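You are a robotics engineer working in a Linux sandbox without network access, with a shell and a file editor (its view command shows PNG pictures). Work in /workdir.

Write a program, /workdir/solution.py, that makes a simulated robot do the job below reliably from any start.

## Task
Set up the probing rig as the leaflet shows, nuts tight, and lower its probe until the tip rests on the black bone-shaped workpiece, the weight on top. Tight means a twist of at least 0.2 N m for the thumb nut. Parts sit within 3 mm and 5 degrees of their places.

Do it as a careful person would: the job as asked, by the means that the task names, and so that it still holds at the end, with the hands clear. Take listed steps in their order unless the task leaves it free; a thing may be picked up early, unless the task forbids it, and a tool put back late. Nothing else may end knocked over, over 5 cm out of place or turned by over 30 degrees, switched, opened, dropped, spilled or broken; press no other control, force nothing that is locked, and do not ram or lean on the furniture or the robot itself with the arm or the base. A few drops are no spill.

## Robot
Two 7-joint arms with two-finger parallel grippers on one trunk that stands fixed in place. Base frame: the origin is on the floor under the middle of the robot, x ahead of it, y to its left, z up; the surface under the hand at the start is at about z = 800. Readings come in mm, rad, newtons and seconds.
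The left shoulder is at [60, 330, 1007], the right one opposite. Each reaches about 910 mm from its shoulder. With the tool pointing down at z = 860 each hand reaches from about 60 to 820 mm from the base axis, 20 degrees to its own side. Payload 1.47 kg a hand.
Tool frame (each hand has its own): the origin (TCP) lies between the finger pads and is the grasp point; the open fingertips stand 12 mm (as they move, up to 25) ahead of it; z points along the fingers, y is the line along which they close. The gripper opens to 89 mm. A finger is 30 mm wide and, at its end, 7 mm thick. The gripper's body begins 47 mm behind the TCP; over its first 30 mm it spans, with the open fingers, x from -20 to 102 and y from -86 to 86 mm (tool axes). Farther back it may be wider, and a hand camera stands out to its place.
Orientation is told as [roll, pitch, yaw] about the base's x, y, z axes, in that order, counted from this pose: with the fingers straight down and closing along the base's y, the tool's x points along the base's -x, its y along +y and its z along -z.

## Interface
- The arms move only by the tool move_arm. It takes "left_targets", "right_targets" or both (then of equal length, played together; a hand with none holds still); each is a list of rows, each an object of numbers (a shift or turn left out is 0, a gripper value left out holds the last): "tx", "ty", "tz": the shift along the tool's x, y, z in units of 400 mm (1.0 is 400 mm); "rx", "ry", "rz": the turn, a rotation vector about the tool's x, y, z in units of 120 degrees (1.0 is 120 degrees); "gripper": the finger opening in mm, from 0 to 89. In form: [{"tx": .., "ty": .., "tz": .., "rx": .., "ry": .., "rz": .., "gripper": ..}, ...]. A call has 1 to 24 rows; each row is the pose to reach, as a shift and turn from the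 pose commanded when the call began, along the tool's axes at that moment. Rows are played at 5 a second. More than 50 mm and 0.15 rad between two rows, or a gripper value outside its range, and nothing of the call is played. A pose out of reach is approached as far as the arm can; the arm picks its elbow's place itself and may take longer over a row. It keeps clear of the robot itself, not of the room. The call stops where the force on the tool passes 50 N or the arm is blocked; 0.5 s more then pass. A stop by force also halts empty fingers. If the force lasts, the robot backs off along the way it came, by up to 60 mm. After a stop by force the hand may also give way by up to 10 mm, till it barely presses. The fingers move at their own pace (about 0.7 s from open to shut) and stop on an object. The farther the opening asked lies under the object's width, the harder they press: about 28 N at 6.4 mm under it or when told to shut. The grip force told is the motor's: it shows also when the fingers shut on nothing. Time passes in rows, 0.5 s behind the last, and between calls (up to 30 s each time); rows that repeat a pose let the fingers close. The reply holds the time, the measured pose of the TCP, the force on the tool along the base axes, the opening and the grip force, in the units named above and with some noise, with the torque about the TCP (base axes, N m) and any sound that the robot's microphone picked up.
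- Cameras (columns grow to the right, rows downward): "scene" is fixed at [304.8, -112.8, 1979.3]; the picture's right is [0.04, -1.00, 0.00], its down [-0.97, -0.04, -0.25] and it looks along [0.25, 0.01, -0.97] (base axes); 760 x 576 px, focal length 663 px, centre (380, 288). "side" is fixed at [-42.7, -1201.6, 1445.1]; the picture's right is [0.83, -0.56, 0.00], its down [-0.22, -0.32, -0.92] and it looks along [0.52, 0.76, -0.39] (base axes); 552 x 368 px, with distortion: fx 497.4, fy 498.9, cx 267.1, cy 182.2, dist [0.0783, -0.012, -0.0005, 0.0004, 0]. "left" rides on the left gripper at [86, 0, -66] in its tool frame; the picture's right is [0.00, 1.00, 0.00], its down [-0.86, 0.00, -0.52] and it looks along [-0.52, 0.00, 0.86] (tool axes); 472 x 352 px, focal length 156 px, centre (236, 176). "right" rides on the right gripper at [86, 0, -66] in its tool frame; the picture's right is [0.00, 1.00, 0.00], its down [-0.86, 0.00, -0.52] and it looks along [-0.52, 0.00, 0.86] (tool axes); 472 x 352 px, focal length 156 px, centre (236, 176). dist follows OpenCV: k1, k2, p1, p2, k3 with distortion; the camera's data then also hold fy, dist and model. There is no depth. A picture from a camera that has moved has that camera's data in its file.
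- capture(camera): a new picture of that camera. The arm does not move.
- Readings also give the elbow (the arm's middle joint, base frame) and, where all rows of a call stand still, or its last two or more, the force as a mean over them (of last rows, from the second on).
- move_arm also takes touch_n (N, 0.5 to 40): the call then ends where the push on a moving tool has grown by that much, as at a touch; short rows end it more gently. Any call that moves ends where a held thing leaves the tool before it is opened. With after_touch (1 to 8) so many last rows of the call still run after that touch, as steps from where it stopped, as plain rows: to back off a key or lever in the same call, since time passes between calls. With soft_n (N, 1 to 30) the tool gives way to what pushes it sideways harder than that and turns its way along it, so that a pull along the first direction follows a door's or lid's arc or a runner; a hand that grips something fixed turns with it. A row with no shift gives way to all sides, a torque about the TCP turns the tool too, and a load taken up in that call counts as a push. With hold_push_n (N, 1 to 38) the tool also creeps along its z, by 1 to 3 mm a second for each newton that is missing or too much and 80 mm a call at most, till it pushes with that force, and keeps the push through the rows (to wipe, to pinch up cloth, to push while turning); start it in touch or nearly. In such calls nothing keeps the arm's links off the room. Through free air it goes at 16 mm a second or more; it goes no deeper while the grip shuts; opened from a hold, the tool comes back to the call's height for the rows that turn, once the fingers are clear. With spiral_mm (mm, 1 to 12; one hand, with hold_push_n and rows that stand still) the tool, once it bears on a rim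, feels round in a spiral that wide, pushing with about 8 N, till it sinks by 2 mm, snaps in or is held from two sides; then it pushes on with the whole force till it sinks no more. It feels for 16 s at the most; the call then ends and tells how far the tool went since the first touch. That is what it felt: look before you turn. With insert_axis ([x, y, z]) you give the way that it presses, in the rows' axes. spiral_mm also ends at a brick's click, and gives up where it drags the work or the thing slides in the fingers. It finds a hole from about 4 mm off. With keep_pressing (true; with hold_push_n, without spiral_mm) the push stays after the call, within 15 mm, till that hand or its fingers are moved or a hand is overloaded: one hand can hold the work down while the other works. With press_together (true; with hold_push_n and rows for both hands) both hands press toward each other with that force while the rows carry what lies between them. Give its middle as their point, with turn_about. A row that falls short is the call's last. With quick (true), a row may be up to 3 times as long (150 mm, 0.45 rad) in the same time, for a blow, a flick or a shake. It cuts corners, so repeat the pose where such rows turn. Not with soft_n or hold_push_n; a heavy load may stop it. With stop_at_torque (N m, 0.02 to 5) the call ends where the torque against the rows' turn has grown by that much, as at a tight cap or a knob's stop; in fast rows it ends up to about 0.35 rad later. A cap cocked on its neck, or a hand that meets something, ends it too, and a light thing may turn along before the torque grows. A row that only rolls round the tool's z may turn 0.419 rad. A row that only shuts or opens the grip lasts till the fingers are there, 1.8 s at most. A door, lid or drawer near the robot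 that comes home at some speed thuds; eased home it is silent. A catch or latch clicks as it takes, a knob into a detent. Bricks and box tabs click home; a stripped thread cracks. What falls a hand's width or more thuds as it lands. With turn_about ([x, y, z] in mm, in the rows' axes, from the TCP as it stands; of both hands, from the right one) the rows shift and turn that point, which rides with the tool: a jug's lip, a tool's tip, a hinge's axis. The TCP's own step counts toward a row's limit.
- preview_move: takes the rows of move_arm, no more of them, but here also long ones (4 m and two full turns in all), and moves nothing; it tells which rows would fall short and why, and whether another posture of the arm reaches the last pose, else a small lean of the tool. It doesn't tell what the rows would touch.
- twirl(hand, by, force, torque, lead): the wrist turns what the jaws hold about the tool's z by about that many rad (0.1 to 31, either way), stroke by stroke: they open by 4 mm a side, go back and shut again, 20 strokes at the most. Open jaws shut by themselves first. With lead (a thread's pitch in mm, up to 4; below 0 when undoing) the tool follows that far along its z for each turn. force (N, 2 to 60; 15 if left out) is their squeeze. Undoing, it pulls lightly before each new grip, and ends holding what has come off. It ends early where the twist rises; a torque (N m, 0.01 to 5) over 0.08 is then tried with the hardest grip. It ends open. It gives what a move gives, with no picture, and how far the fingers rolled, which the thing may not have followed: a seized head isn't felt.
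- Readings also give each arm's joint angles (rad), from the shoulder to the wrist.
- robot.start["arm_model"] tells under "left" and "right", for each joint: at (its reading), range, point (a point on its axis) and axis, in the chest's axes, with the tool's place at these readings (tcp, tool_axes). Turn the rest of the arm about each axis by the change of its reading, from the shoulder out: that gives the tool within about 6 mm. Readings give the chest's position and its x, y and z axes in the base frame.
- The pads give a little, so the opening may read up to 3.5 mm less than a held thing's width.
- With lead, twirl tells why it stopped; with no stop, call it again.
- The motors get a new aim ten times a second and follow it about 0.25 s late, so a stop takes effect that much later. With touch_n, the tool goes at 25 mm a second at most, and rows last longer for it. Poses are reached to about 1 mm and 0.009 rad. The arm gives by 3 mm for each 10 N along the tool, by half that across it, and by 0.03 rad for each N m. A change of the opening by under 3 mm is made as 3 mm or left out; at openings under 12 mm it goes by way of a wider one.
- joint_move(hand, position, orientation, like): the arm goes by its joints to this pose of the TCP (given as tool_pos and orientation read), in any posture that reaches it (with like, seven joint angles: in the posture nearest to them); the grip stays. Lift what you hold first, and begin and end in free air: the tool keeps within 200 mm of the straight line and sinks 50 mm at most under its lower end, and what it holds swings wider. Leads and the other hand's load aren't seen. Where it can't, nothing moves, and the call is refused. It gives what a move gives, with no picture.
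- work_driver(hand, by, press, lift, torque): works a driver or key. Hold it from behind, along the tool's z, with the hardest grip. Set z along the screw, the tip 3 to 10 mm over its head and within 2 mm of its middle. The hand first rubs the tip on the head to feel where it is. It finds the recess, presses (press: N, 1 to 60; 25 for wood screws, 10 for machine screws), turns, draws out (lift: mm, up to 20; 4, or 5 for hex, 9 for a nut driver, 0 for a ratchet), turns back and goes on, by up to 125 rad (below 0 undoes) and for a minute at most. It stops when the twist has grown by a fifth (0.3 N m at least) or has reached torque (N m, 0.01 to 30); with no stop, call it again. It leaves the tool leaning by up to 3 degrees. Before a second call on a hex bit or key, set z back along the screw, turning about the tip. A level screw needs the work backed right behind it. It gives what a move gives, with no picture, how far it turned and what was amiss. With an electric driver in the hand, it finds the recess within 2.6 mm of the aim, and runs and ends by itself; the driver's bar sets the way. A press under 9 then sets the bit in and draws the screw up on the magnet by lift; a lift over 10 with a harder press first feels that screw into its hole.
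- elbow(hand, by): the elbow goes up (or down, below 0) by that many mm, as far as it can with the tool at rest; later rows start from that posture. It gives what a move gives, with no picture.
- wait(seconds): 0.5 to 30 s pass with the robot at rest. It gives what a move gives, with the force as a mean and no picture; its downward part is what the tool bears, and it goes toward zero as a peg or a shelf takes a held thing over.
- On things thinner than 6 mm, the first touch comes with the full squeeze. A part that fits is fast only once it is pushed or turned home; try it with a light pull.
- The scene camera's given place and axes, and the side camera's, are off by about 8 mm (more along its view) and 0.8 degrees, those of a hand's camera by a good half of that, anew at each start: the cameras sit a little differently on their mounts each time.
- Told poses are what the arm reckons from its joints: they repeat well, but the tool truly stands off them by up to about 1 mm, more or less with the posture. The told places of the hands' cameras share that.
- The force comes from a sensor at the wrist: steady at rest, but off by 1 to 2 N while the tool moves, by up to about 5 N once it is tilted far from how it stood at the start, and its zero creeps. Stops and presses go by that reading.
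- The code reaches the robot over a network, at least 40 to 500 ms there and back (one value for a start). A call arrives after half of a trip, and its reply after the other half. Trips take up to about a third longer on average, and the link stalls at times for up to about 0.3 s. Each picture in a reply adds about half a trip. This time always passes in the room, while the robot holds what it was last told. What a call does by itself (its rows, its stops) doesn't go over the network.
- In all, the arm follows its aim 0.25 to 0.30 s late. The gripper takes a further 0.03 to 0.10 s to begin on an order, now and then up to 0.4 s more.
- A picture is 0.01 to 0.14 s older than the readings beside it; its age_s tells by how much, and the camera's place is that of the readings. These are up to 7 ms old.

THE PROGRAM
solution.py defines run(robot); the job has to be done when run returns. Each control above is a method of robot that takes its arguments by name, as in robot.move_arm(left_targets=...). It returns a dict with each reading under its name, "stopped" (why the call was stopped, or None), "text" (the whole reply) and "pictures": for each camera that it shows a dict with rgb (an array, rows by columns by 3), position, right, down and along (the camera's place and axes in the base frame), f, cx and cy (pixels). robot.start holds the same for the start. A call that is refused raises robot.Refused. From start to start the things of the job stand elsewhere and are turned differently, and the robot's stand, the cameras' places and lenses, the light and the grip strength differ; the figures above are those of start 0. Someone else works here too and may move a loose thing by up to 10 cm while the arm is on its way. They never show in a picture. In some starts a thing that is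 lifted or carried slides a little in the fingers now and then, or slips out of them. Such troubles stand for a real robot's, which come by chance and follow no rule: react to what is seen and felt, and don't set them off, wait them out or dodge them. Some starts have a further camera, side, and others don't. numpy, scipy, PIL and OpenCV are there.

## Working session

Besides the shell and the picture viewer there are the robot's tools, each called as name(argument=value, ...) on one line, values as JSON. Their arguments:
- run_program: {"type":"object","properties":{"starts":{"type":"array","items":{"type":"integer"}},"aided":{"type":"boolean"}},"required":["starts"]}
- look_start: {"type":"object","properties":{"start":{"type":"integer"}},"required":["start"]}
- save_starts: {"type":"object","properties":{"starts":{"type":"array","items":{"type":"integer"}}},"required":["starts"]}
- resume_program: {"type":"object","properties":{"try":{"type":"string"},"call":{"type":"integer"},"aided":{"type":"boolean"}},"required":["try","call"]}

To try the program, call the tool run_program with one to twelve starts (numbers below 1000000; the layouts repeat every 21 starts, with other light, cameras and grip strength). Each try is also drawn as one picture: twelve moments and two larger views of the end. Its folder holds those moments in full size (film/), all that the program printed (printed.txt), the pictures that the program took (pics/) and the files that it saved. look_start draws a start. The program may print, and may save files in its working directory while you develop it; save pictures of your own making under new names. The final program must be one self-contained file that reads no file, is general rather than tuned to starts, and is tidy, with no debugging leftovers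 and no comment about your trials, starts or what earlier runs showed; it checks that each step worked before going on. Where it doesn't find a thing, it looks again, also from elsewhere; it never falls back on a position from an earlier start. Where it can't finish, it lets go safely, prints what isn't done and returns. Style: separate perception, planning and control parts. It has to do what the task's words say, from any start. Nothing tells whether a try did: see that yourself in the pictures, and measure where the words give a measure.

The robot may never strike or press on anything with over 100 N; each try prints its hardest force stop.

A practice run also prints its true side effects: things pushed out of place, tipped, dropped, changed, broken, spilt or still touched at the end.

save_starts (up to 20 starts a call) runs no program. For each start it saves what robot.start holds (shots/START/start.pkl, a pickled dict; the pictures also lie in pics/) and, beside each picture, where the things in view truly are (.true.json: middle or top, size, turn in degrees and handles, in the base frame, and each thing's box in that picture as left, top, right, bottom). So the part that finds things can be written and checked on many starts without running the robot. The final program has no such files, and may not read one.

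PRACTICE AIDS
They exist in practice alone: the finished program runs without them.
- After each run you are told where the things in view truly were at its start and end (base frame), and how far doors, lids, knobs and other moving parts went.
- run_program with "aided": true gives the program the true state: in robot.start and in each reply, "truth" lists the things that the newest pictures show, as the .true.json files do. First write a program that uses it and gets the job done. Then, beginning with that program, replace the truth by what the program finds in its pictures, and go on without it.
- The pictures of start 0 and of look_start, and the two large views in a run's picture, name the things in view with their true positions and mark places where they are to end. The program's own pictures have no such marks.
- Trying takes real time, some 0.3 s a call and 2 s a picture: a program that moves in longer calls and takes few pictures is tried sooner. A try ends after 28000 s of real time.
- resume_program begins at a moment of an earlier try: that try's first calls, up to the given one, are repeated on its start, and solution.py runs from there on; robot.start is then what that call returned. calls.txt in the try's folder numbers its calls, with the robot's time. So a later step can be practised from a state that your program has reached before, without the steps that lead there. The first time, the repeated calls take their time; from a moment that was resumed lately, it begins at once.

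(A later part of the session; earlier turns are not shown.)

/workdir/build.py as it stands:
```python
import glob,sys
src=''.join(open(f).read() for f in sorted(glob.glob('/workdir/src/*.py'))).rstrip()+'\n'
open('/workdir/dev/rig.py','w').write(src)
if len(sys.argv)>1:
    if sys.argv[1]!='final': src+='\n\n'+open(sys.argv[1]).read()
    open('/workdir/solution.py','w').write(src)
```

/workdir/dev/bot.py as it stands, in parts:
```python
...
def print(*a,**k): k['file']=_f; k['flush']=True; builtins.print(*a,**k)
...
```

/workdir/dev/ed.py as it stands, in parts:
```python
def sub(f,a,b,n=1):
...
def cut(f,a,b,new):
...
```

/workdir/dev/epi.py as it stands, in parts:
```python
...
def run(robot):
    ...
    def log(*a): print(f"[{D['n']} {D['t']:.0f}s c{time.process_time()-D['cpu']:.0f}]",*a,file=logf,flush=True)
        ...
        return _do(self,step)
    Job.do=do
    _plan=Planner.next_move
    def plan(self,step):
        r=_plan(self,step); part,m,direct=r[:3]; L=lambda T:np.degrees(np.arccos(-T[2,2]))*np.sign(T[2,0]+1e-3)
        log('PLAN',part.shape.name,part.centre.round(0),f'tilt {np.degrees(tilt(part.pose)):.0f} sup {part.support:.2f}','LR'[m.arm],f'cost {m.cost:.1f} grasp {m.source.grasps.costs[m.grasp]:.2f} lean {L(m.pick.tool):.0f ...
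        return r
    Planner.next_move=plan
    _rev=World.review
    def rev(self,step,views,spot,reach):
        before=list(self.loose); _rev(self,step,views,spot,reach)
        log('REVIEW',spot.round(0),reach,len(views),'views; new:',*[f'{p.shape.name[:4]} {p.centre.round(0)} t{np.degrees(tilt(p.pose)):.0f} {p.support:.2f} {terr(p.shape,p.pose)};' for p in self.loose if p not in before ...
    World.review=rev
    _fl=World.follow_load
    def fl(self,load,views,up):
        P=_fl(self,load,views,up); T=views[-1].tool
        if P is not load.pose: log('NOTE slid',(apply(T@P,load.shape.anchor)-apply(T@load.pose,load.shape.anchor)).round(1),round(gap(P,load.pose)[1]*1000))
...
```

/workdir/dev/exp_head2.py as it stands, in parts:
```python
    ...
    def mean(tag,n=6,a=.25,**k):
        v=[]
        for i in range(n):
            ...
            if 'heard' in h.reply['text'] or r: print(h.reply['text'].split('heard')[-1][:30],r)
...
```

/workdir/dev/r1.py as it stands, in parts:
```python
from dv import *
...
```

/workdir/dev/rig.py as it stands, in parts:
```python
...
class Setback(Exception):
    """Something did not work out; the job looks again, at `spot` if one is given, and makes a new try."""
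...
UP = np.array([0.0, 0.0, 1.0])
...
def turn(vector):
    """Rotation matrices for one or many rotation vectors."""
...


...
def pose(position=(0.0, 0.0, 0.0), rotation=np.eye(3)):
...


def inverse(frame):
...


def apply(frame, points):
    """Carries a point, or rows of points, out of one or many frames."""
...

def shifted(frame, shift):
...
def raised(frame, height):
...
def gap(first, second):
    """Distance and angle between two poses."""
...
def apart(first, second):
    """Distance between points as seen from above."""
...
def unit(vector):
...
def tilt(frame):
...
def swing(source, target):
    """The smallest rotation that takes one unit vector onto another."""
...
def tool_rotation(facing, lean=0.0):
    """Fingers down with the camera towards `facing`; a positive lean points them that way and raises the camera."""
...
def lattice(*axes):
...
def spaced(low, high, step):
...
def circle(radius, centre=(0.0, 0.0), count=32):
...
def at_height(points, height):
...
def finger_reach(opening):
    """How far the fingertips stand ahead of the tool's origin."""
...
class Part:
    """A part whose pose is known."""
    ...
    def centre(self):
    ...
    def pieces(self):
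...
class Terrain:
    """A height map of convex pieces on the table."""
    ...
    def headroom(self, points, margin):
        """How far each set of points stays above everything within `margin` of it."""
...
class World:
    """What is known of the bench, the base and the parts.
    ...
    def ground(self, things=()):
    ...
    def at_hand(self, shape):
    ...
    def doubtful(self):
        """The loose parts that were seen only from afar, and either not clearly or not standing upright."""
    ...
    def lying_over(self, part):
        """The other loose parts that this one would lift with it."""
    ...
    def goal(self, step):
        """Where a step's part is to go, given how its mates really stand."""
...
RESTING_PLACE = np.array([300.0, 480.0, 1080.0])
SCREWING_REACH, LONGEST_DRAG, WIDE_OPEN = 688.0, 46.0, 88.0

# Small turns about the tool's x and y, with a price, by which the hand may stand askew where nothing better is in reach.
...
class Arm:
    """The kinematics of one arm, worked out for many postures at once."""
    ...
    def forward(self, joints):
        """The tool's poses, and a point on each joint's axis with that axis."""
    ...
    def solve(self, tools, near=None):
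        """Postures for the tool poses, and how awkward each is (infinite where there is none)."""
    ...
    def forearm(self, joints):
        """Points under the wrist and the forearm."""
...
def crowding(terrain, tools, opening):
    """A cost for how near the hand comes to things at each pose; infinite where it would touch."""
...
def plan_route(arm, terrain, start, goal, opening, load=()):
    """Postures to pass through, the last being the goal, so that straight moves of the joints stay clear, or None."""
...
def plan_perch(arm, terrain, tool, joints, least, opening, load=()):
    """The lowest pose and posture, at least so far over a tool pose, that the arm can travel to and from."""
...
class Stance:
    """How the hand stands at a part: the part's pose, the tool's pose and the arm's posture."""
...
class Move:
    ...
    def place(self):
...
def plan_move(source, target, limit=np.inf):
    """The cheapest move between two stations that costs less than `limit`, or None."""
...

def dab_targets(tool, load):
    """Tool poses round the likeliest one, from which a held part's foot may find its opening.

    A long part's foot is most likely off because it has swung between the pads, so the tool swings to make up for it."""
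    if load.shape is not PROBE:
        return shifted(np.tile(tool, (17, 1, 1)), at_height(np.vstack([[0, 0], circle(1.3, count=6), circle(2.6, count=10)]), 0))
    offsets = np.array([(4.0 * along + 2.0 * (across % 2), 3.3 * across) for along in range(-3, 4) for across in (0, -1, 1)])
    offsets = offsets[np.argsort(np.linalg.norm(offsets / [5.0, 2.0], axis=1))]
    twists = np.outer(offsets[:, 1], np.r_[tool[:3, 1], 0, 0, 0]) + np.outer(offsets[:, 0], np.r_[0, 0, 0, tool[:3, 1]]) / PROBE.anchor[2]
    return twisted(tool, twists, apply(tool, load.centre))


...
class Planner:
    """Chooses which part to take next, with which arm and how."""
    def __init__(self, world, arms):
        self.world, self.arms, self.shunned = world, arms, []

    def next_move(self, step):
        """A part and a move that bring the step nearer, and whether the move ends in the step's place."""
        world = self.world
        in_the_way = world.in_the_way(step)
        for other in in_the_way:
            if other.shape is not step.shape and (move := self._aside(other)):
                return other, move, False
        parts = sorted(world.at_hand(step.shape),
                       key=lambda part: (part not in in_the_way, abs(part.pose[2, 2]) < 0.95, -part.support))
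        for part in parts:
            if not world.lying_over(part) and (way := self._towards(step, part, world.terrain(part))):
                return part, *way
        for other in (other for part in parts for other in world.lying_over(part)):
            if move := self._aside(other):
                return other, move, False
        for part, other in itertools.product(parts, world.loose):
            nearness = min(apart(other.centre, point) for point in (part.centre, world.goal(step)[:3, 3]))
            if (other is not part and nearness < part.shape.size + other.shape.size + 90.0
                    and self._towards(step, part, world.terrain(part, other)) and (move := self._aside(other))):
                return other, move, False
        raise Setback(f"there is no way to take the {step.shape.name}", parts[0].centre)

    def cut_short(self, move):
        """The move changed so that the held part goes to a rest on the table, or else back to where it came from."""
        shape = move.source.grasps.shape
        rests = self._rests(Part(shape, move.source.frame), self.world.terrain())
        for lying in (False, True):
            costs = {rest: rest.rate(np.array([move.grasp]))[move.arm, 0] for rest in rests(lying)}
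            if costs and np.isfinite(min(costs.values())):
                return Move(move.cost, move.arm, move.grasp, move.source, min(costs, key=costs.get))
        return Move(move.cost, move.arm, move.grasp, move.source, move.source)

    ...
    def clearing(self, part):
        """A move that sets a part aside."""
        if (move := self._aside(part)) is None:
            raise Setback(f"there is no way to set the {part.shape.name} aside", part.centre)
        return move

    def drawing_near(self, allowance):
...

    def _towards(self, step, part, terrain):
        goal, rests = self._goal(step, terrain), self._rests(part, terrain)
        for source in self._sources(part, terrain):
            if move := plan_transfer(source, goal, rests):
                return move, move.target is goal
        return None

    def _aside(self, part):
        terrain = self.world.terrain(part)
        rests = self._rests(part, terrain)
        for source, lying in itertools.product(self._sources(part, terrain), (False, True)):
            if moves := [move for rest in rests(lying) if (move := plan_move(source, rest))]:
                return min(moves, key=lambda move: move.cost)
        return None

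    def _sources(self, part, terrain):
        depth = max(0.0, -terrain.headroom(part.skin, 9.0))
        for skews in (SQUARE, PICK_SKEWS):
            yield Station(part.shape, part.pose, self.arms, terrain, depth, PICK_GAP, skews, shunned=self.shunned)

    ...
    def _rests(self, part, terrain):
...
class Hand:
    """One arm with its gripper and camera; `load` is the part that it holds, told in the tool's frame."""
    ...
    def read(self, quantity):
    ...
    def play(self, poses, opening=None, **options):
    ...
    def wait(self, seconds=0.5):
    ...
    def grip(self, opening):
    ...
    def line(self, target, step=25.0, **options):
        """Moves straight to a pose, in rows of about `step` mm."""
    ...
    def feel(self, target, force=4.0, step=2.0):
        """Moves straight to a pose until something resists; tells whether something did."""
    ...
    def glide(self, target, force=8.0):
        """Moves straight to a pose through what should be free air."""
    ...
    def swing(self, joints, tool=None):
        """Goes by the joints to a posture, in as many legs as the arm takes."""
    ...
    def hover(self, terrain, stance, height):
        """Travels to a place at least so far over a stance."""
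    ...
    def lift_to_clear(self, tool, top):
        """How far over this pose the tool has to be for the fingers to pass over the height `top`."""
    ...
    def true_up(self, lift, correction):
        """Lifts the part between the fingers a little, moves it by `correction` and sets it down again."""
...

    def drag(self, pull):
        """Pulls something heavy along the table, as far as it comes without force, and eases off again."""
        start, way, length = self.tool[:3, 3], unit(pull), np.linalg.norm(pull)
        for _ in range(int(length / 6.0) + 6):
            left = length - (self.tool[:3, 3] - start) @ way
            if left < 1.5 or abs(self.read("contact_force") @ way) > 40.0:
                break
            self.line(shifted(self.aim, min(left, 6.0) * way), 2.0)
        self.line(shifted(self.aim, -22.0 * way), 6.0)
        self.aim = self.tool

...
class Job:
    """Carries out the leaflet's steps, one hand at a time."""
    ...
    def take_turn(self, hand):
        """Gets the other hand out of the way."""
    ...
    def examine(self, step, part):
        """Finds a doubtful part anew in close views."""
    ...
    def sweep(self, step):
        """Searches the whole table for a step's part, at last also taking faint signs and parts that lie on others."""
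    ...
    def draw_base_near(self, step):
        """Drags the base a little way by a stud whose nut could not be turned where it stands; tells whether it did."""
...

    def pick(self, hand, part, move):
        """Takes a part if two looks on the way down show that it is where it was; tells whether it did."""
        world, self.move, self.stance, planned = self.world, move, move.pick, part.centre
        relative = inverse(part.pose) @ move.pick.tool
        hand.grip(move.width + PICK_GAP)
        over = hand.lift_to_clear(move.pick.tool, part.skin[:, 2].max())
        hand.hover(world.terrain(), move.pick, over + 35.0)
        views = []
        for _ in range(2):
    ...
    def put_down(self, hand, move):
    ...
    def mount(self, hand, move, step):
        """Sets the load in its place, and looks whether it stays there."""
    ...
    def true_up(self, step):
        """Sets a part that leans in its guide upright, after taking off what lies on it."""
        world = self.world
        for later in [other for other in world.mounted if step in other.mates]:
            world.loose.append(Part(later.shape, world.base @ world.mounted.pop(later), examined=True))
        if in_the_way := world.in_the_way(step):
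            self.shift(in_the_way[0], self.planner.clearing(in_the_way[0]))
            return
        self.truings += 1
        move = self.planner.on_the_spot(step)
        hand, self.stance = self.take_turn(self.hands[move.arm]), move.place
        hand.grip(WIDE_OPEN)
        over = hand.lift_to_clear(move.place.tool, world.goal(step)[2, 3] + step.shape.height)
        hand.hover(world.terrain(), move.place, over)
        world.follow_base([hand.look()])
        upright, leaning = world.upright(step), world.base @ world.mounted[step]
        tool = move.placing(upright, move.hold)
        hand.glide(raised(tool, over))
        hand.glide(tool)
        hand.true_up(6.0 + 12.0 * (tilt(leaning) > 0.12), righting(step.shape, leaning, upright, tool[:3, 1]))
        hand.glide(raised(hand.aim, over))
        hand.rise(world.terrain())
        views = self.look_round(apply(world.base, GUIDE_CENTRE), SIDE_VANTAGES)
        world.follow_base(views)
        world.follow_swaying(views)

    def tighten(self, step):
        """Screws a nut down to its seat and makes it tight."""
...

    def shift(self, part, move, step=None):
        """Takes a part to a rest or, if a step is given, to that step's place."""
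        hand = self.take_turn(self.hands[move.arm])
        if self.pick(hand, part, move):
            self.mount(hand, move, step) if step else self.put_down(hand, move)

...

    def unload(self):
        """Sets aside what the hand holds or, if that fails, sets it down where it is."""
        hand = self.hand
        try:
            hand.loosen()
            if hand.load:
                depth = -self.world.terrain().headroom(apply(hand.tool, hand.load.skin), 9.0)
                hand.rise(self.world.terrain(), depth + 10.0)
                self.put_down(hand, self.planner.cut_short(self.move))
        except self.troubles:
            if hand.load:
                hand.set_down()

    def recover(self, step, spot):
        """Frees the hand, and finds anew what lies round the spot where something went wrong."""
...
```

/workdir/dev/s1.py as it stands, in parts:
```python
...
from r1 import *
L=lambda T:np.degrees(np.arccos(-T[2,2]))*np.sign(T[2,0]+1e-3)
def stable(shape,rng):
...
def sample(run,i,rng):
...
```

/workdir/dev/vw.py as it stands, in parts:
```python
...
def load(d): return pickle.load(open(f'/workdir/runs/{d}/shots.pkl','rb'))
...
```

```bash
cd /workdir; cat dev/ed.py; for s in 7 11 14 15 17 18; do n=$(grep -m1 "NOTE drag" runs/026_start$s/log.txt | cut -c2- | cut -d' ' -f1); [ -n "$n" ] && python3 lg.py 026_start$s $((n+5)) $((n+20)) | cut -c1-120 | head -16 && break; done; ls runs/026_start12/dbg | tr '\n' ' ' | tail -c 900; python3 lg.py 026_start12 349 372 | grep -v " m " | cut -c1-200
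```

```text
def sub(f,a,b,n=1):
    s=open('/workdir/src/'+f).read(); assert s.count(a)>=1,(f,a); assert n!=1 or s.count(a)==1,(f,a,s.count(a)); open('/workdir/src/'+f,'w').write(s.replace(a,b))
def cut(f,a,b,new):
    s=open('/workdir/src/'+f).read(); assert s.count(a)==1,(f,a,s.count(a)); i=s.index(a); j=s.index(b,i+1) if b else len(s); open('/workdir/src/'+f,'w').write(s[:i]+new+s[j:])
A,B,C,D,E,F='a_geometry.py','b_shapes.py','c_perception.py','d_planning.py','e_control.py','f_job.py'
##### runs/026_start7
470 l m 3 at [689.8 27.3 887.9] err [-0.2 -0.3 -0.1] [1 -3 -1] F [-0.1 0.7 0.1] w87.7 
471 l m 3 at [687.4 29.1 888.4] err [2.8 -1.1 0.4] [5 5 -1] F [11.4 -5.7 -2.2] w88.8 
472 l m 3 at [685.5 29.9 888.7] err [3.5 -1.8 0.3] [1 7 0] F [26.6 -13.1 -5] w89.2 
473 l m 3 at [680.3 32.2 889.4] err [0.2 -0.3 0.7] [-1 -2 -0] F [26.5 -12.5 -4.6] w89.2 
474 l m 3 at [676 34.4 889.8] err [1.3 -0.7 1.1] [1 -3 -0] F [26.9 -12.3 -3.9] w89.2 
475 l m 3 at [670.6 37.1 889.7] err [1.3 -0.6 1] [0 -4 -0] F [26.8 -12.6 -4.2] w89.2 
476 l m 3 at [665.1 39.6 890.3] err [1.2 -0.7 1.6] [0 -4 -0] F [26.8 -12.5 -4.3] w89.2 
477 l m 3 at [660.4 42.1 890.1] err [1.9 -0.8 1.4] [-1 -6 -0] F [27.8 -12.7 -3.5] w89.2 
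478 l m 3 at [655.5 44.3 890.2] err [0.5 -0.4 0.1] [-2 1 -0] F [28.5 -13.5 -3.1] w89.2 
479 l m 3 at [649.8 47.6 890.3] err [0.2 0.3 0.2] [-2 1 -0] F [28.4 -12.8 -5.8] w89.2 
480 l m 3 at [645.8 49.6 890.3] err [0.4 0.3 0.2] [-2 1 -0] F [28.6 -13.5 -4] w89.2 
481 l m 4 at [657 43.3 887.9] err [-8.2 3.5 -2.2] [-4 -9 -0] F [0.1 -0.1 0.5] w87.7 
482 l m 11 t8.0 at [656.6 43.8 940.4] err [-0.4 0.5 0.1] [0 0 0] F [-0.5 0.6 0.2] w87.7 
v0146.pkl v0149.pkl v0155.pkl v0158.pkl v0163.pkl v0166.pkl v0174.pkl v0177.pkl v0183.pkl v0186.pkl v0190.pkl v0193.pkl v0200.pkl v0203.pkl v0209.pkl v0212.pkl v0216.pkl v0219.pkl v0227.pkl v0230.pkl v0236.pkl v0239.pkl v0243.pkl v0246.pkl v0253.pkl v0256.pkl v0262.pkl v0265.pkl v0269.pkl v0272.pkl v0279.pkl v0282.pkl v0288.pkl v0291.pkl v0296.pkl v0299.pkl v0307.pkl v0310.pkl v0316.pkl v0319.pkl v0324.pkl v0327.pkl v0337.pkl v0340.pkl v0343.pkl v0346.pkl v0349.pkl v0353.pkl v0356.pkl v0359.pkl v0364.pkl v0367.pkl v0370.pkl v0373.pkl v0376.pkl v0380.pkl v0383.pkl v0386.pkl v0389.pkl v0392.pkl v0396.pkl v0399.pkl v0402.pkl v0405.pkl v0408.pkl v0412.pkl v0415.pkl v0418.pkl v0421.pkl v0424.pkl v0428.pkl v0431.pkl v0434.pkl v0437.pkl v0440.pkl v0444.pkl v0447.pkl v0450.pkl v0453.pkl v0456.pkl v0460.pkl v0463.pkl v0466.pkl v0469.pkl v0472.pkl v0476.pkl v0479.pkl v0482.pkl v0485.pkl v0488.pkl ##### runs/026_start12
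349 fit _fit_base base p sup 0.87 seen 3955 moved [0 0.1 -0] [0 -0 -1] TRUTH [-0.1 1.7] yaw -168.97/-169.0
349 fit fit_mounted bone-s sup 0.12 seen 939 moved [0.3 1.4 -1.1] [-1 -0 1] TRUTH [-118.3 -93.4 5.9] tilt 0.1/90
349 REVIEW [580 56 833] 150.0 5 views; new: bone [634 68 824] t95 0.54 TRUTH [2.8 0 -4.2] tilt 94.8/90; lacking []
359 fit _fit_base base p sup 0.72 seen 2212 moved [-0.6 0 -0] [0 -0 1] TRUTH [-0.6 1.7] yaw -168.91/-169.0
359 REVIEW [634 68 824] 35.0 3 views; new: bone [631 67 830] t92 0.47 TRUTH [0.3 -1.1 2] tilt 91.9/90; lacking []
359 SETBACK there is no way to take the bone-shaped workpiece
```

```bash
cd /workdir; PYTHONPATH=dev python3 - <<'X'
from ed import *
sub(D,'''def dab_targets(tool, load):''','''def ways_out(part, terrain, arms):
    """Straight shifts that are open to a part, each with a cost for how far it then still is from lying free."""
    cell, half = 4.0, 45
    shifts = lattice(*[np.arange(-half, half + 1) * cell] * 2, [0.0])
    skin = part.skin[np.argsort(part.skin[:, 2])[:int(0.6 * len(part.skin))]]
    skins, centres = np.float32(skin[::len(skin) // 100 + 1] + shifts[:, None]), part.centre + shifts
    overlaps = -terrain.headroom(skins, -3.0).reshape(2 * half + 1, -1)
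    shut = overlaps > max(overlaps[half, half], 0.0) + 1.5
    cramped = np.maximum(np.min([apart(centres, arm.shoulder) for arm in arms], 0) - EASY_REACH, 0.0) / 30
    for price, margin, height in CRAMPS:
        cramped += price * (terrain.height(skins, margin).max(1) > terrain.height(centres) + height)
    cramped = remaining = np.float32(np.where(shut, 99.0, cramped.reshape(shut.shape)))
    for _ in range(2 * half):
        remaining = np.where(shut, remaining, np.minimum(remaining, cv2.erode(remaining, np.ones((3, 3))) + 0.014 * cell))
    lengths = np.arange(1, half - 10) * cell
    rays = circle(1.0, count=24)[:, None] * lengths[:, None]
    cells = tuple(np.moveaxis(np.int32(np.rint(rays / cell)) + half, -1, 0))
    costs = np.minimum(cramped, remaining + 0.5)[cells] + 0.008 * lengths
    usable = (np.cumsum(shut[cells], 1) == 0) & (np.arange(len(lengths)) % 3 == 1) & (lengths > 10.0)
    return at_height(rays[usable], 0.0), costs[usable]


def fingertip_poses(point, direction):
    """Tool poses, turned and leant every way, whose shut fingertips reach just to a point in the given direction."""
    facings, leans, sides = lattice(np.arange(12) * np.pi / 6, [0.0, 0.3, 0.6, 0.9], np.arange(8) * np.pi / 4).T
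    rotations = (turn(np.c_[np.cos(sides), np.sin(sides), 0.0 * sides] * leans[:, None])
                 @ tool_rotation(facings))[(leans > 0.0) | (sides == 0.0)]
    corners = lattice([-15.0, 15.0], [-7.0, 7.0], [finger_reach(0.0)]) @ np.swapaxes(rotations, 1, 2)
    weights = np.exp(corners @ direction)
    return pose(point - np.einsum("nk,nkj->nj", weights, corners) / weights.sum(1, keepdims=True), rotations)


@dataclass
class Nudge:
    """Shut fingertips start on top of a part, or else beside it, and then pass through the shifts of `path`."""

    price: float
    contact: np.ndarray
    path: np.ndarray
    on_top: bool


def nudges(part, terrain, arms):
    """Ways to draw a part towards more room and, for a flat part that stands on its edge, to tip it over."""
    shifts, costs = ways_out(part, terrain, arms)
    skin, axis = part.skin, part.pose[:3, 2]
    top = skin[skin[:, 2] > skin[:, 2].max() - 1.0].mean(0)
    found = [Nudge(cost, top, shift[None], True) for shift, cost in zip(shifts, costs)]
    if not part.shape.round and abs(axis[2]) < 0.5:
        for way in np.outer([-1.0, 1.0], unit(axis * [1.0, 1.0, 0.0])):
            ahead = np.linalg.norm(shifts - 32.0 * way, axis=1) < 9.0
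            contact = np.r_[(top + part.centre)[:2] / 2, top[2] - 12.0] - (part.shape.height / 2 + 6.0) * way
            path = np.outer([5.0, 18.0, 48.0], way) + np.outer([0.0, 10.0, 13.0], UP)
            found.append(Nudge(costs[ahead].min(initial=9.0) - 7.0, contact, path, False))
    return found


def dab_targets(tool, load):''')
sub(D,'''SCREWING_REACH, LONGEST_DRAG, WIDE_OPEN = 688.0, 46.0, 88.0
''','''SCREWING_REACH, EASY_REACH, LONGEST_DRAG, WIDE_OPEN = 688.0, 660.0, 46.0, 88.0

# A price for a part that has, within some distance of it, something of more than some height.
CRAMPS = ((2.0, 7.5, 4.0), (1.5, 15.0, 4.0), (0.7, 22.5, 4.0), (0.7, 30.0, 12.0), (1.0, 45.0, 45.0), (0.5, 75.0, 60.0))
''')
cut(D,'''        self.world, self.arms, self.shunned = world, arms, []''','''    def cut_short(self, move):''','''        self.world, self.arms, self.shunned, self.nudged = world, arms, [], []

    def next_move(self, step):
        """The part to move next for a step, a move for it if it can be grasped, and whether that ends in the step's place."""
        world = self.world
        in_the_way = world.in_the_way(step)
        parts = sorted(world.at_hand(step.shape),
                       key=lambda part: (part not in in_the_way, abs(part.pose[2, 2]) < 0.95, -part.support))
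        blockers = [other for other in in_the_way if other.shape is not step.shape]
        if not blockers:
            for part in parts:
                if not world.lying_over(part) and (way := self._towards(step, part, world.terrain(part))):
                    return part, *way
            blockers = [other for part in parts for other in world.lying_over(part)]
        stuck = []
        for other in blockers or self._crowding_out(step, parts):
            if move := self._aside(other):
                return other, move, False
            stuck.append(other)
        return (stuck or parts)[0], None, False

    def nudging(self, part):
        """The best nudge for a part that cannot be grasped: the arm's number, its stance at the start, and the nudge."""
        terrain, whole = self.world.terrain(part), self.world.terrain()
        options, best, limit = nudges(part, terrain, self.arms), None, np.inf
        for nudge in options:
            nudge.price += sum(1.5 for start, way in self.nudged
                               if apart(start, nudge.contact) < 12.0 and way @ unit(nudge.path[-1]) > 0.8)
        for nudge in sorted(options, key=lambda option: option.price)[:60]:
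            if nudge.price + 0.5 > limit:
                break
            tools = fingertip_poses(nudge.contact, -UP if nudge.on_top else unit(nudge.path[0]) - UP)
            costs = crowding(whole, raised(tools, 4.0 * nudge.on_top), 0.0)
            for share in spaced(0.0, 1.0, 15.0 / np.linalg.norm(nudge.path[-1])):
                left = np.isfinite(costs)
                costs[left] = np.maximum(costs[left], crowding(terrain, shifted(tools[left], share * nudge.path[-1]), 0.0))
            costs += nudge.price + 0.8 * np.arccos(np.clip(-tools[:, 2, 2], -1.0, 1.0))
            tools, costs = tools[costs < limit], costs[costs < limit]
            for number, arm in enumerate(self.arms if len(tools) else ()):
                joints, awkward = arm.solve(tools)
                for shift in (35.0 * UP, nudge.path[-1] + 35.0 * UP):
                    awkward = np.maximum(awkward, arm.solve(shifted(tools, shift), joints)[1])
                totals = np.where(whole.headroom(arm.forearm(joints), 19.5) > 10.0, costs + 0.3 * awkward, np.inf)
                if totals.min() < limit:
                    k, limit = totals.argmin(), totals.min()
                    best = number, Stance(part.pose, tools[k], joints[k]), nudge
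        if best is None:
            raise Setback(f"there is no way to take the {part.shape.name}", part.centre)
        self.nudged.append((best[2].contact, unit(best[2].path[-1])))
        return best

''')
sub(D,'''    def _towards(self, step, part, terrain):''','''    def _crowding_out(self, step, parts):
        """The loose parts without which one of the given parts could be brought to the step's place."""
        world = self.world
        for part, other in itertools.product(parts, world.loose):
            nearness = min(apart(other.centre, point) for point in (part.centre, world.goal(step)[:3, 3]))
            if (other is not part and nearness < part.shape.size + other.shape.size + 90.0
                    and self._towards(step, part, world.terrain(part, other))):
                yield other

    def _towards(self, step, part, terrain):''')
sub(D,'''        """A move that sets a part aside."""
        if (move := self._aside(part)) is None:
            raise Setback(f"there is no way to set the {part.shape.name} aside", part.centre)
        return move
''','''        """A move that sets a part aside, or None."""
        terrain = self.world.terrain(part)
        rests = self._rests(part, terrain)
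        for source, lying in itertools.product(self._sources(part, terrain), (False, True)):
            if moves := [move for rest in rests(lying) if (move := plan_move(source, rest))]:
                return min(moves, key=lambda move: move.cost)
        return None
''')
cut(D,'''    def _aside(self, part):''','''    def _sources(''','')
sub(D,'self._aside(other)','self.clearing(other)')
sub(E,'''    def drag(self, pull):''','''    def press_on(self, tool):
        """Lowers the shut fingertips onto what they should touch at this pose; tells whether they press on something."""
        if not self.feel(raised(tool, -7.0), 3.0, 1.5):
            return False
        self.line(raised(self.aim, -2.0))
        return True

    def shove(self, path):
        """Moves through the shifts of a path, for as long as what is in the way gives easily."""
        start = self.aim
        for shift in path:
            if self.feel(shifted(start, shift), 12.0, 3.0):
                self.line(shifted(self.aim, -2.0 * unit(shift)))
                return

    def drag(self, pull):''')
sub(F,'''    def pick(self, hand, part, move):''','''    def nudge(self, step, part):
        """Draws or tips a part that cannot be grasped as it lies, and looks where it has got to."""
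        world = self.world
        number, self.stance, nudge = self.planner.nudging(part)
        hand, tool = self.take_turn(self.hands[number]), self.stance.tool
        hand.grip(0.0)
        over = hand.lift_to_clear(tool, part.skin[:, 2].max() + 6.0)
        hand.hover(world.terrain(), self.stance, over + 20.0)
        hand.glide(raised(tool, over))
        world.loose.remove(part)
        if not nudge.on_top:
            hand.glide(tool)
        elif not hand.press_on(tool):
            world.decoys.append(part)
            raise Setback(f"the fingers did not meet the {part.shape.name}", part.centre)
        hand.shove(nudge.path)
        moved = (hand.tool[:3, 3] - tool[:3, 3]) * [1.0, 1.0, 0.0]
        world.missed.append(Part(part.shape, shifted(part.pose, moved)))
        hand.glide(raised(hand.aim, over), 20.0)
        self.recover(step, part.centre + moved / 2)

    def pick(self, hand, part, move):''')
sub(F,'''            self.shift(in_the_way[0], self.planner.clearing(in_the_way[0]))
''','''            self.shift(step, in_the_way[0], self.planner.clearing(in_the_way[0]), False)
''')
cut(F,'''    def shift(self, part, move, step=None):''','''    def unload(self):''','''    def shift(self, step, part, move, direct):
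        """Takes a part directly to a step's place or to a rest or, where there is no move for it, nudges it."""
        if move is None:
            self.nudge(step, part)
        elif self.pick(self.take_turn(self.hands[move.arm]), part, move):
            if direct:
                self.mount(self.hand, move, step)
            else:
                self.put_down(self.hand, move)

    def advance(self, step):
        """Does the next thing that the step needs."""
        world, self.stance = self.world, None
        if step in world.mounted and step.thread:
            self.tighten(step)
        elif step in world.mounted:
            self.true_up(step)
        elif world.doubtful():
            self.examine(step, min(world.doubtful(), key=lambda part: apart(part.centre, self.hand.tool[:3, 3])))
        elif not world.at_hand(step.shape):
            self.sweep(step)
        elif not self.draw_base_near(step):
            self.shift(step, *self.planner.next_move(step))

''')
X
python3 - <<'X'
s=open('/workdir/dev/epi.py').read()
s=s.replace("""        log('PLAN',part""","""        if m is None: log('NOTE nograsp',part.shape.name[:6],part.centre.round(0),f'tilt {np.degrees(tilt(part.pose)):.0f} sup {part.support:.2f}'); return r
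        log('PLAN',part""")
s=s.replace("np.arccos(-T[2,2])","np.arccos(np.clip(-T[2,2],-1,1))")
s=s.replace("""    _rev=World.review""","""    _nu=Planner.nudging
    def nu(self,part):
        r=_nu(self,part); log('NOTE nudge','LR'[r[0]],'top' if r[2].on_top else 'side',r[2].path[-1].round(0),f'{r[2].price:.1f} lean {np.degrees(np.arccos(np.clip(-r[1].tool[2,2],-1,1))):.0f}'); return r
    Planner.nudging=nu
    _rev=World.review""")
open('/workdir/dev/epi.py','w').write(s)
X
python3 build.py dev/epi.py
cat > dev/s2.py <<'X'
from s1 import *
def run_case(j,step,part):
    w=j.world; w.loose=[q for q in w.loose if q.shape is not step.shape]+[part]; out=''; t=time.time()
    for k in range(5):
        p,m,direct=j.planner.next_move(step)
        if m and p is part: return out+' ok %.1f %.0fs'%(m.cost,time.time()-t)
        if m: p.pose=m.target.frame; out+=' aside'; continue
        try: n,st,nu=j.planner.nudging(p)
        except Setback: return out+' STUCK %.0fs'%(time.time()-t)
        out+=f" {'LR'[n]}{'top' if nu.on_top else 'side'}{nu.path[-1][:2].round(0)}{nu.price:.1f}/{np.degrees(np.arccos(np.clip(-st.tool[2,2],-1,1))):.0f}"
        if not nu.on_top: return out
        p.pose=shifted(p.pose,nu.path[-1]); p.pose=raised(p.pose,-w.ground().headroom(p.skin,-3.0))
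    return out+' LOOP'
if __name__=='__main__':
    L_=[l.split() for f in ('/tmp/s1a.txt','/tmp/s1b.txt') for l in open(f) if ' NO ' in l][int(sys.argv[1])::2]
    for l in L_:
        j,step,part=sample(l[0],int(l[1]),np.random.default_rng(int(l[2]))); print(*l[:4],apply(inverse(j.world.base),part.centre).round(0),run_case(j,step,part),flush=True)
X
cd dev; export OMP_NUM_THREADS=1 OPENBLAS_NUM_THREADS=1; (timeout 500 python3 s2.py 0 > /tmp/s2a.txt 2>&1 &); timeout 500 python3 s2.py 1 > /tmp/s2b.txt 2>&1; sleep 15; cat /tmp/s2a.txt /tmp/s2b.txt
```

```text
026_start14 11 549593 bridge [ 68. 143. -12.]  Ltop[-10.  17.]10.5/34 ok 7.9 3s
026_start11 7 839881 bone-s [-26. 353.  12.]  Lside[ 44. -19.]-5.9/0
026_start14 7 196169 bone-s [-219.    8.   12.]  Lside[22. 43.]-6.7/0
026_start18 10 226626 column [141. 163.  -7.]  Rtop[-30. 112.]1.6/17 ok 2.7 15s
026_start17 9 626073 column [-143.   57.   -7.]  Ltop[-128.    0.]2.3/17 ok 2.4 6s
026_start17 12 64024 thumb [99.  2.  8.]  Rtop[-17.  10.]1.8/52 ok 6.9 7s
026_start18 14 753022 guide [ 99. 136.  -6.]  Rtop[-5. 19.]1.4/17 Rtop[ 0. 20.]1.4/17 Rtop[ 0. 20.]1.4/17 Rtop[ -5. -19.]1.4/0 Rtop[ -0. -20.]1.4/17 LOOP
026_start11 8 640781 datum [103.  99.  -7.]  Rtop[23. 23.]0.3/17 ok 0.6 16s
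026_start14 12 302898 thumb [-166.  111.  -10.]  Ltop[-17. -10.]4.5/34 Ltop[17. 10.]4.8/34 Ltop[-19.   5.]4.7/34 Ltop[ 10. -17.]4.6/34 Ltop[-10.  17.]4.8/34 LOOP
026_start15 13 917297 thumb [100.   8.   8.]  STUCK 2s
026_start11 11 305703 bridge [-12. 110. -12.]  Ltop[-111.   64.]2.4/17 ok 1.0 1s
026_start18 4 493665 dowel [-141.   -8.  -12.]  Ltop[-128.    0.]1.6/17 ok 3.9 5s
026_start11 0 739263 dowel [-39. 103. -12.]  Ltop[14. 14.]0.2/0 ok 3.8 3s
026_start11 12 909633 thumb [-36. -12.   8.]  Ltop[ 23. -23.]2.0/34 Ltop[ -33. -124.]1.0/0 ok 6.9 7s
026_start7 7 511816 bone-s [-20.   8.  24.]  Ltop[-116.    0.]1.8/0 ok 8.6 12s
026_start17 11 192594 bridge [140. 151. -12.]  Rtop[  0. 116.]4.8/17 Rtop[-31.  31.]3.2/34 ok 1.7 2s
026_start17 11 86916 bridge [ 43. 111. -12.]  Ltop[14. 54.]3.7/17 ok 1.5 1s
026_start18 12 241250 thumb [4. 8. 8.]  Ltop[-19.   5.]2.3/34 Ltop[-19.   5.]2.0/34 Rtop[-104.    0.]0.8/0 ok 6.9 14s
026_start14 9 181630 column [-21.   1.  11.]  Rtop[-11.  43.]1.6/34 Ltop[14. 14.]1.2/17 ok 3.1 19s
```

```bash
cd /workdir/dev; cat > s3.py <<'X'
from s1 import *
ims=[]
for run,i,seed in (('026_start15',13,917297),('026_start14',12,302898),('026_start18',14,753022)):
    j,step,part=sample(run,i,np.random.default_rng(seed)); w=j.world
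    t=w.terrain(); m=t.maps[0.0]; im=cv2.applyColorMap(np.uint8(np.clip((m-800)**0.5*22,0,255)),cv2.COLORMAP_TURBO)
    px=lambda p:tuple(np.int32((np.asarray(p)[1::-1]-t.CORNER[::-1])/t.CELL).tolist())
    sh,c=ways_out(part,w.terrain(part),j.planner.arms); print(len(sh),np.c_[sh[:,:2],c][np.argsort(c)[:4]].round(1).tolist())
    for s in sh: cv2.circle(im,px(part.centre+s),1,(255,255,255),-1)
    x,y=px(part.centre); ims.append(cv2.resize(im[y-130:y+130,x-130:x+130][::-1,::-1],None,fx=1.5,fy=1.5))
cv2.imwrite('/workdir/pics/a.png',np.hstack(ims))
X
python3 s3.py; tail -n2 /tmp/s2a.txt /tmp/s2b.txt
```

```text
77 [[-104.0, 0.0, 0.8], [-100.5, 26.9, 0.8], [-112.0, 30.0, 0.9], [-116.0, 0.0, 0.9]]
49 [[-14.1, -14.1, 4.5], [-10.0, -17.3, 4.5], [-17.3, -10.0, 4.5], [-19.3, -5.2, 4.6]]
79 [[-5.2, 19.3, 1.4], [-10.0, -17.3, 1.4], [-5.2, -19.3, 1.4], [-10.0, 17.3, 1.4]]
==> /tmp/s2a.txt <==
026_start11 8 640781 datum [103.  99.  -7.]  Rtop[23. 23.]0.3/17 ok 0.6 16s
026_start14 12 302898 thumb [-166.  111.  -10.]  Ltop[-17. -10.]4.5/34 Ltop[17. 10.]4.8/34 Ltop[-19.   5.]4.7/34 Ltop[ 10. -17.]4.6/34 Ltop[-10.  17.]4.8/34 LOOP

==> /tmp/s2b.txt <==
026_start18 12 241250 thumb [4. 8. 8.]  Ltop[-19.   5.]2.3/34 Ltop[-19.   5.]2.0/34 Rtop[-104.    0.]0.8/0 ok 6.9 14s
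026_start14 9 181630 column [-21.   1.  11.]  Rtop[-11.  43.]1.6/34 Ltop[14. 14.]1.2/17 ok 3.1 19s
```

View /workdir/pics/a.png

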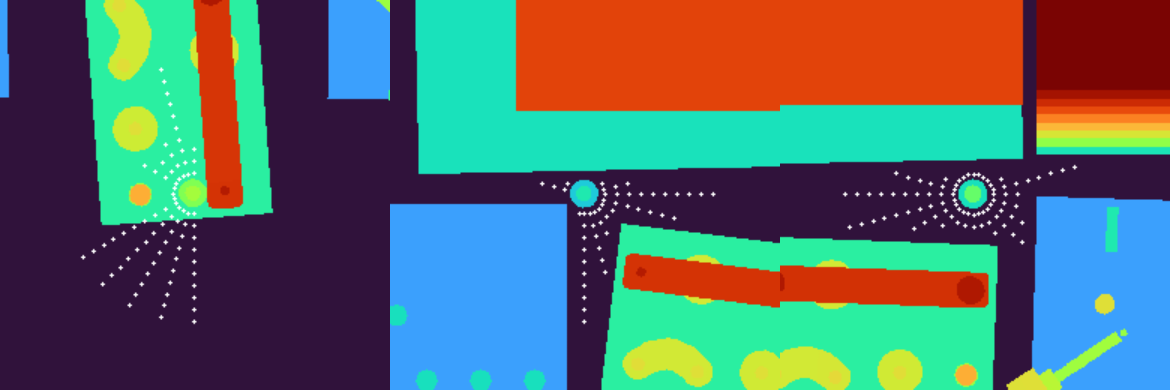

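```bash
cd /workdir; PYTHONPATH=dev python3 - <<'X'
from ed import *
cut(D,'''def ways_out(part, terrain, arms):''','''def dab_targets(tool, load):''','''def ways_out(part, terrain, arms, snags):
    """Straight shifts that are open to a part, each with a cost for how far it then still is from lying free.

    `snags` are places where it could not be grasped."""
    cell, half = 4.0, 70
    shifts = lattice(*[np.arange(-half, half + 1) * cell] * 2, [0.0])
    skin = part.skin[np.argsort(part.skin[:, 2])[:int(0.6 * len(part.skin))]]
    skins, centres = np.float32(skin[::len(skin) // 80 + 1] + shifts[:, None]), part.centre + shifts
    overlaps = -terrain.headroom(skins, -3.0).reshape(2 * half + 1, -1)
    shut = overlaps > max(overlaps[half, half], 0.0) + 1.5
    reaches = np.min([apart(centres, arm.shoulder) for arm in arms], 0)
    cramped = np.maximum(np.maximum(reaches - EASY_REACH, NEAREST_REACH - reaches), 0.0) / 30
    for price, margin, height in CRAMPS:
        cramped += price * (terrain.height(skins, margin).max(1) > terrain.height(centres) + height)
    for snag in snags:
        cramped += 1.5 * np.exp(-(apart(centres, snag) / 50.0) ** 2)
    cramped = remaining = np.float32(np.where(shut, 99.0, cramped.reshape(shut.shape)))
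    for _ in range(2 * half):
        remaining = np.where(shut, remaining, np.minimum(remaining, cv2.erode(remaining, np.ones((3, 3))) + 0.012 * cell))
    lengths = np.arange(1, half // 2) * cell
    rays = circle(1.0, count=24)[:, None] * lengths[:, None]
    cells = tuple(np.moveaxis(np.int32(np.rint(rays / cell)) + half, -1, 0))
    costs = np.minimum(cramped, remaining + 0.5)[cells] + 0.003 * lengths
    usable = (np.cumsum(shut[cells], 1) == 0) & (np.arange(len(lengths)) % 3 == 0) & (lengths > 10.0)
    return at_height(rays[usable], 0.0), costs[usable]


@dataclass
class Nudges:
    """Tool poses at which the shut fingertips lie on top of a part or stand beside it, and the paths, each a row of
    shifts, that they may take from there. Poses and paths have a price each."""

    tools: np.ndarray
    tool_prices: np.ndarray
    paths: np.ndarray
    path_prices: np.ndarray
    on_top: bool


def nudges(part, terrain, arms, snags):
    """Ways to draw a part towards more room and, for a flat part that stands on its edge, to tip it over."""
    random, count = np.random.default_rng(len(snags)), 2500
    leans = at_height(random.normal(size=(count, 2)) * random.uniform(0.0, 0.6, (count, 1)), 0.0)
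    rotations = turn(leans) @ tool_rotation(random.uniform(0.0, 2 * np.pi, count))
    tips = at_height(lattice(spaced(-15.0, 15.0, 3.0), [-6.0, 0.0, 6.0]), finger_reach(0.0))
    skin, axis = part.skin, part.pose[:3, 2]
    top = skin[skin[:, 2] > skin[:, 2].max() - 1.0]
    middle = top.mean(0)
    shifts, costs = ways_out(part, terrain, arms, snags)

    places = middle + (random.choice(top, count) - middle) * random.uniform(0.0, 0.7, (count, 1))
    tools = pose(places + random.normal(size=(count, 3)) * 6.0 - finger_reach(0.0) * rotations[:, :, 2], rotations)
    points = apply(tools, tips)
    rooms = points[..., 2] - np.minimum(*(Terrain(0.0, pieces).height(points) for pieces in ([top], part.pieces())))
    bearing = rooms < rooms.min(1, keepdims=True) + 0.7
    off_centre = apart(np.einsum("nk,nkj->nj", bearing, points) / bearing.sum(1, keepdims=True), middle)
    prices = np.where(rooms.min(1) < 50.0, off_centre / min(part.shape.size, 40.0), np.inf)
    yield Nudges(raised(tools, -rooms.min(1)), prices + 0.8 * np.linalg.norm(leans, axis=1), shifts[:, None], costs, True)

    if not part.shape.round and abs(axis[2]) < 0.5:
        points = apply(pose(np.zeros(3), rotations), tips)
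        for way in np.outer([-1.0, 1.0], unit(axis * [1.0, 1.0, 0.0])):
            contact = np.r_[(middle + part.centre)[:2] / 2, middle[2] - 12.0] - (part.shape.height / 2 + 6.0) * way
            foremost = points[np.arange(count), np.argmax(points @ (way - UP), 1)]
            path = np.outer([5.0, 18.0, 48.0], way) + np.outer([0.0, 10.0, 13.0], UP)
            cost = costs[np.linalg.norm(shifts - 30.0 * way, axis=1) < 9.0].min(initial=9.0) - 7.0 + len(snags)
            prices = 0.8 * np.linalg.norm(leans, axis=1) + np.abs(rotations[:, :, 0] @ way)
            yield Nudges(pose(contact - foremost, rotations), prices, path[None], np.array([cost]), False)


''')
sub(D,'''SCREWING_REACH, EASY_REACH, LONGEST_DRAG, WIDE_OPEN = 688.0, 660.0, 46.0, 88.0
''','''NEAREST_REACH, EASY_REACH, SCREWING_REACH = 300.0, 660.0, 688.0
LONGEST_DRAG, WIDE_OPEN = 46.0, 88.0
''')
sub(D,'''(1.0, 45.0, 45.0), (0.5, 75.0, 60.0))''','''(1.0, 45.0, 45.0), (0.5, 75.0, 45.0),
          (0.5, 120.0, 60.0))''')
sub(D,'self.shunned, self.nudged = world, arms, [], []','self.shunned, self.snags = world, arms, [], []')
cut(D,'''    def nudging(self, part):''','''    def cut_short(self, move):''','''    def nudging(self, part):
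        """How best to nudge a part that cannot be grasped.

        Gives the arm's number, its stance at the start, its path from there, and whether it starts on top of the part."""
        terrain, whole = self.world.terrain(part), self.world.terrain()
        self.snags.append(Part(part.shape, part.pose))
        best, limit = None, np.inf
        for group in nudges(part, terrain, self.arms, [snag.centre for snag in self.snags if snag.shape is part.shape]):
            prices = group.tool_prices + crowding(whole, raised(group.tools, 4.0 * group.on_top), 0.0)
            free = np.argsort(prices)[:min(np.isfinite(prices).sum(), 900)]
            for number, arm in enumerate(self.arms if len(free) else ()):
                joints, awkward = arm.solve(group.tools[free])
                awkward = np.maximum(awkward, arm.solve(raised(group.tools[free], 35.0), joints)[1])
                starts = np.where(whole.headroom(arm.forearm(joints), 19.5) > 10.0, prices[free] + 0.3 * awkward, np.inf)
                for k in np.argsort(group.path_prices):
                    shift, costs = group.paths[k, -1], starts + group.path_prices[k]
                    left = np.argsort(costs)[:min(np.sum(costs < limit), 80)]
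                    tools, costs = group.tools[free[left]], costs[left]
                    shares = spaced(0.0, 1.0, 12.0 / np.linalg.norm(shift))[1:]
                    if not len(left):
                        break
                    costs += 0.5 * np.max([crowding(terrain, shifted(tools, share * shift), 0.0) for share in shares], 0)
                    if costs.min() < limit:
                        costs += 0.1 * arm.solve(shifted(tools, shift + 35.0 * UP), joints[left])[1]
                    if costs.min() < limit:
                        limit, stance = costs.min(), Stance(part.pose, tools[costs.argmin()], joints[left[costs.argmin()]])
                        best = number, stance, group.paths[k], group.on_top
        if best is None:
            raise Setback(f"there is no way to take the {part.shape.name}", part.centre)
        return best

''')
sub(F,'number, self.stance, nudge = self.planner.nudging(part)','number, self.stance, path, on_top = self.planner.nudging(part)')
sub(F,'if not nudge.on_top:','if not on_top:')
sub(F,'hand.shove(nudge.path)','hand.shove(path)')
X
sed -i "s/'top' if r\[2\].on_top else 'side',r\[2\].path\[-1\].round(0),f'{r\[2\].price:.1f} lean/'top' if r[3] else 'side',r[2][-1].round(0),f'lean/" dev/epi.py
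python3 build.py dev/epi.py; cd dev; python3 - <<'X'
s=open('s2.py').read()
s=s.replace("n,st,nu=j","n,st,path,top=j").replace("nu.on_top","top").replace("nu.path","path").replace("{nu.price:.1f}","")
open('s2.py','w').write(s)
X
export OMP_NUM_THREADS=1 OPENBLAS_NUM_THREADS=1; timeout 550 python3 s2.py 0 > /tmp/s2a.txt 2>&1 & timeout 550 python3 s2.py 1 > /tmp/s2b.txt 2>&1; wait; cat /tmp/s2a.txt /tmp/s2b.txt
```

```text
026_start14 11 549593 bridge [ 68. 143. -12.]  Rtop[ -0. -76.]/24 Rtop[ 0. 16.]/18 Rtop[  4. -15.]/21 Rtop[ -0. -40.]/29 Rtop[  0. 136.]/30 LOOP
026_start11 7 839881 bone-s [-26. 353.  12.]  Lside[-44.  19.]/14
026_start14 7 196169 bone-s [-219.    8.   12.]  Lside[-22. -43.]/24
026_start18 10 226626 column [141. 163.  -7.]  Rtop[-29. 108.]/5 ok 2.7 15s
026_start17 9 626073 column [-143.   57.   -7.]  Ltop[-136.    0.]/17 ok 2.4 5s
026_start17 12 64024 thumb [99.  2.  8.]  Rtop[ -35. -131.]/33 ok 4.3 5s
026_start18 14 753022 guide [ 99. 136.  -6.]  Rtop[-13.  50.]/3 Rtop[ 7. 27.]/1 ok 9.6 7s
026_start11 8 640781 datum [103.  99.  -7.]  Rtop[-62.  62.]/3 ok 3.6 6s
026_start14 12 302898 thumb [-166.  111.  -10.]  Ltop[-136.    0.]/17 Ltop[-124.    0.]/0 ok 6.9 7s
026_start14 9 355049 column [-39.  -8.  11.]  Ltop[ 7. 27.]/4 ok 10.6 20s
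026_start18 14 987852 guide [ 74. -15.  14.]  Ltop[-136.    0.]/1 ok 2.5 4s
026_start15 13 917297 thumb [100.   8.   8.]  Rtop[-112.    0.]/24 ok 7.1 4s
026_start11 11 305703 bridge [-12. 110. -12.]  Rtop[-118.   68.]/0 ok 0.4 1s
026_start18 4 493665 dowel [-141.   -8.  -12.]  Rtop[-136.    0.]/18 ok 3.9 5s
026_start11 0 739263 dowel [-39. 103. -12.]  Rtop[-56.  97.]/0 ok 4.0 3s
026_start11 12 909633 thumb [-36. -12.   8.]  Ltop[ 20. -20.]/36 Rtop[ -4. -15.]/1 Ltop[  -0. -100.]/5 ok 6.9 9s
026_start7 7 511816 bone-s [-20.   8.  24.]  Ltop[-112.    0.]/3 ok 8.7 12s
026_start17 11 192594 bridge [140. 151. -12.]  Rtop[  0. 124.]/18 Ltop[-28.  28.]/20 ok 1.8 3s
026_start17 11 86916 bridge [ 43. 111. -12.]  Ltop[13. 50.]/21 ok 1.6 1s
026_start18 12 241250 thumb [4. 8. 8.]  Rtop[-8. 14.]/24 Ltop[-15.  -4.]/22 Ltop[-136.    0.]/9 ok 7.0 12s
026_start14 9 181630 column [-21.   1.  11.]  Ltop[ 0. 40.]/1 ok 5.1 8s
```

```bash
cd /workdir; cat > dev/mkck.py <<'X'
# python3 dev/mkck.py RUN step view  -> checkpoint 9x from a view; resume at call view-1
import sys,pickle,glob,numpy as np
sys.path.insert(0,'/workdir/dev')
from rig import *
run,i,n=sys.argv[1],int(sys.argv[2]),int(sys.argv[3]); d=sorted(glob.glob(f'/workdir/runs/{run}*'))[0]
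st=pickle.load(open(f'{d}/dbg/step{i:02d}.pkl','rb')); v=pickle.load(open(f'{d}/dbg/v{n:04d}.pkl','rb'))
k=int(np.argmin([np.abs(h[0]-v['seat']).sum() for h in st['hands']]))
st['hands']=[(h[0],h[1],v['tool'] if j==k else Arm(st['start'],nm).rest) for j,(h,nm) in enumerate(zip(st['hands'],('left','right')))]
st['hand']=k; st['n']=n-1; st['world']=dict(v['world'],unexplored=[]); pickle.dump(st,open(f'{d}/dbg/step{n}.pkl','wb')); print(f'{d.split("/")[-1]}:{n}',n-1)
X
python3 dev/mkck.py 026_start12 7 359; sed -n '355,360p' runs/026_start12/calls.txt; echo '{"resume":["026_start12:359"],"last":7}' > cfg.json
python3 - <<'X'
s=open('/workdir/dev/epi.py').read()
s=s.replace("""    _rev=World.review""","""    if cfg.get('drop'):
        rng=np.random.default_rng(int(abs(start['left_tool_pos'][0])*10)+cfg.get('seed',0)); _carry=Job.carry; _swing=Hand.swing; D['drops']={}
        def carry(self,hand,move):
            st=D.get('step',0); p=cfg['drop']*(0.4 if st<5 else 1)
            if st in cfg.get('dropsteps',range(17)) and not D['drops'].get(st) and rng.random()<p:
                D['drops'][st]=1; t=self.world.terrain()
                tool,j=plan_perch(hand.arm,t,move.place.tool,move.place.joints,move.target.depth+45.0,hand.opening,hand.load_skin)
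                route=plan_route(hand.arm,t,hand.joints,j,hand.opening,hand.load_skin)
                if route:
                    way=[hand.joints]+route; path=np.vstack([np.linspace(a,b,40)[1:] for a,b in zip(way,way[1:])]); T=hand.arm.forward(path)[0]
                    along=np.cumsum(np.linalg.norm(np.diff(T[:,:3,3],axis=0,prepend=T[:1,:3,3]),axis=1)); s1=rng.uniform(0.35,1.0)*along[-1]
                    k1=int(np.searchsorted(along,s1-1e-6)); k0=int(np.searchsorted(along,s1-80.0))
                    for q in route[:k0//39]: hand.swing(q)
                    hand.swing(path[k0]); ks=[k for k in np.linspace(k0,k1,4).astype(int)[1:]]
                    P=[T[k]@inverse(T[k0])@hand.aim for k in ks]; load=hand.load; hand.load=None
                    if max(gap(a,b)[1] for a,b in zip([hand.aim]+P,P))>0.14 or max(gap(a,b)[0] for a,b in zip([hand.aim]+P,P))>48: P=[hand.aim]*2
                    hand.play(P,min(89,hand.opening+8)); hand.wait(1.5); hand.grip(0.0); hand.load=load; hand.load_width=hand.opening
                    if hand.opening<3: hand.load=None
                    log('NOTE DROP',apply(hand.tool,load.centre).round(0)); raise Setback(f'the {load.shape.name} slipped',apply(hand.tool,load.centre))
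            return _carry(self,hand,move)
        Job.carry=carry
    _rev=World.review""")
open('/workdir/dev/epi.py','w').write(s)
X
python3 build.py dev/epi.py
```

```text
026_start12:359 358
355 687.7 s wait
356 688.2 s capture
357 691.3 s joint_move
358 692.8 s wait
359 693.4 s capture
360 701.0 s move_arm
```

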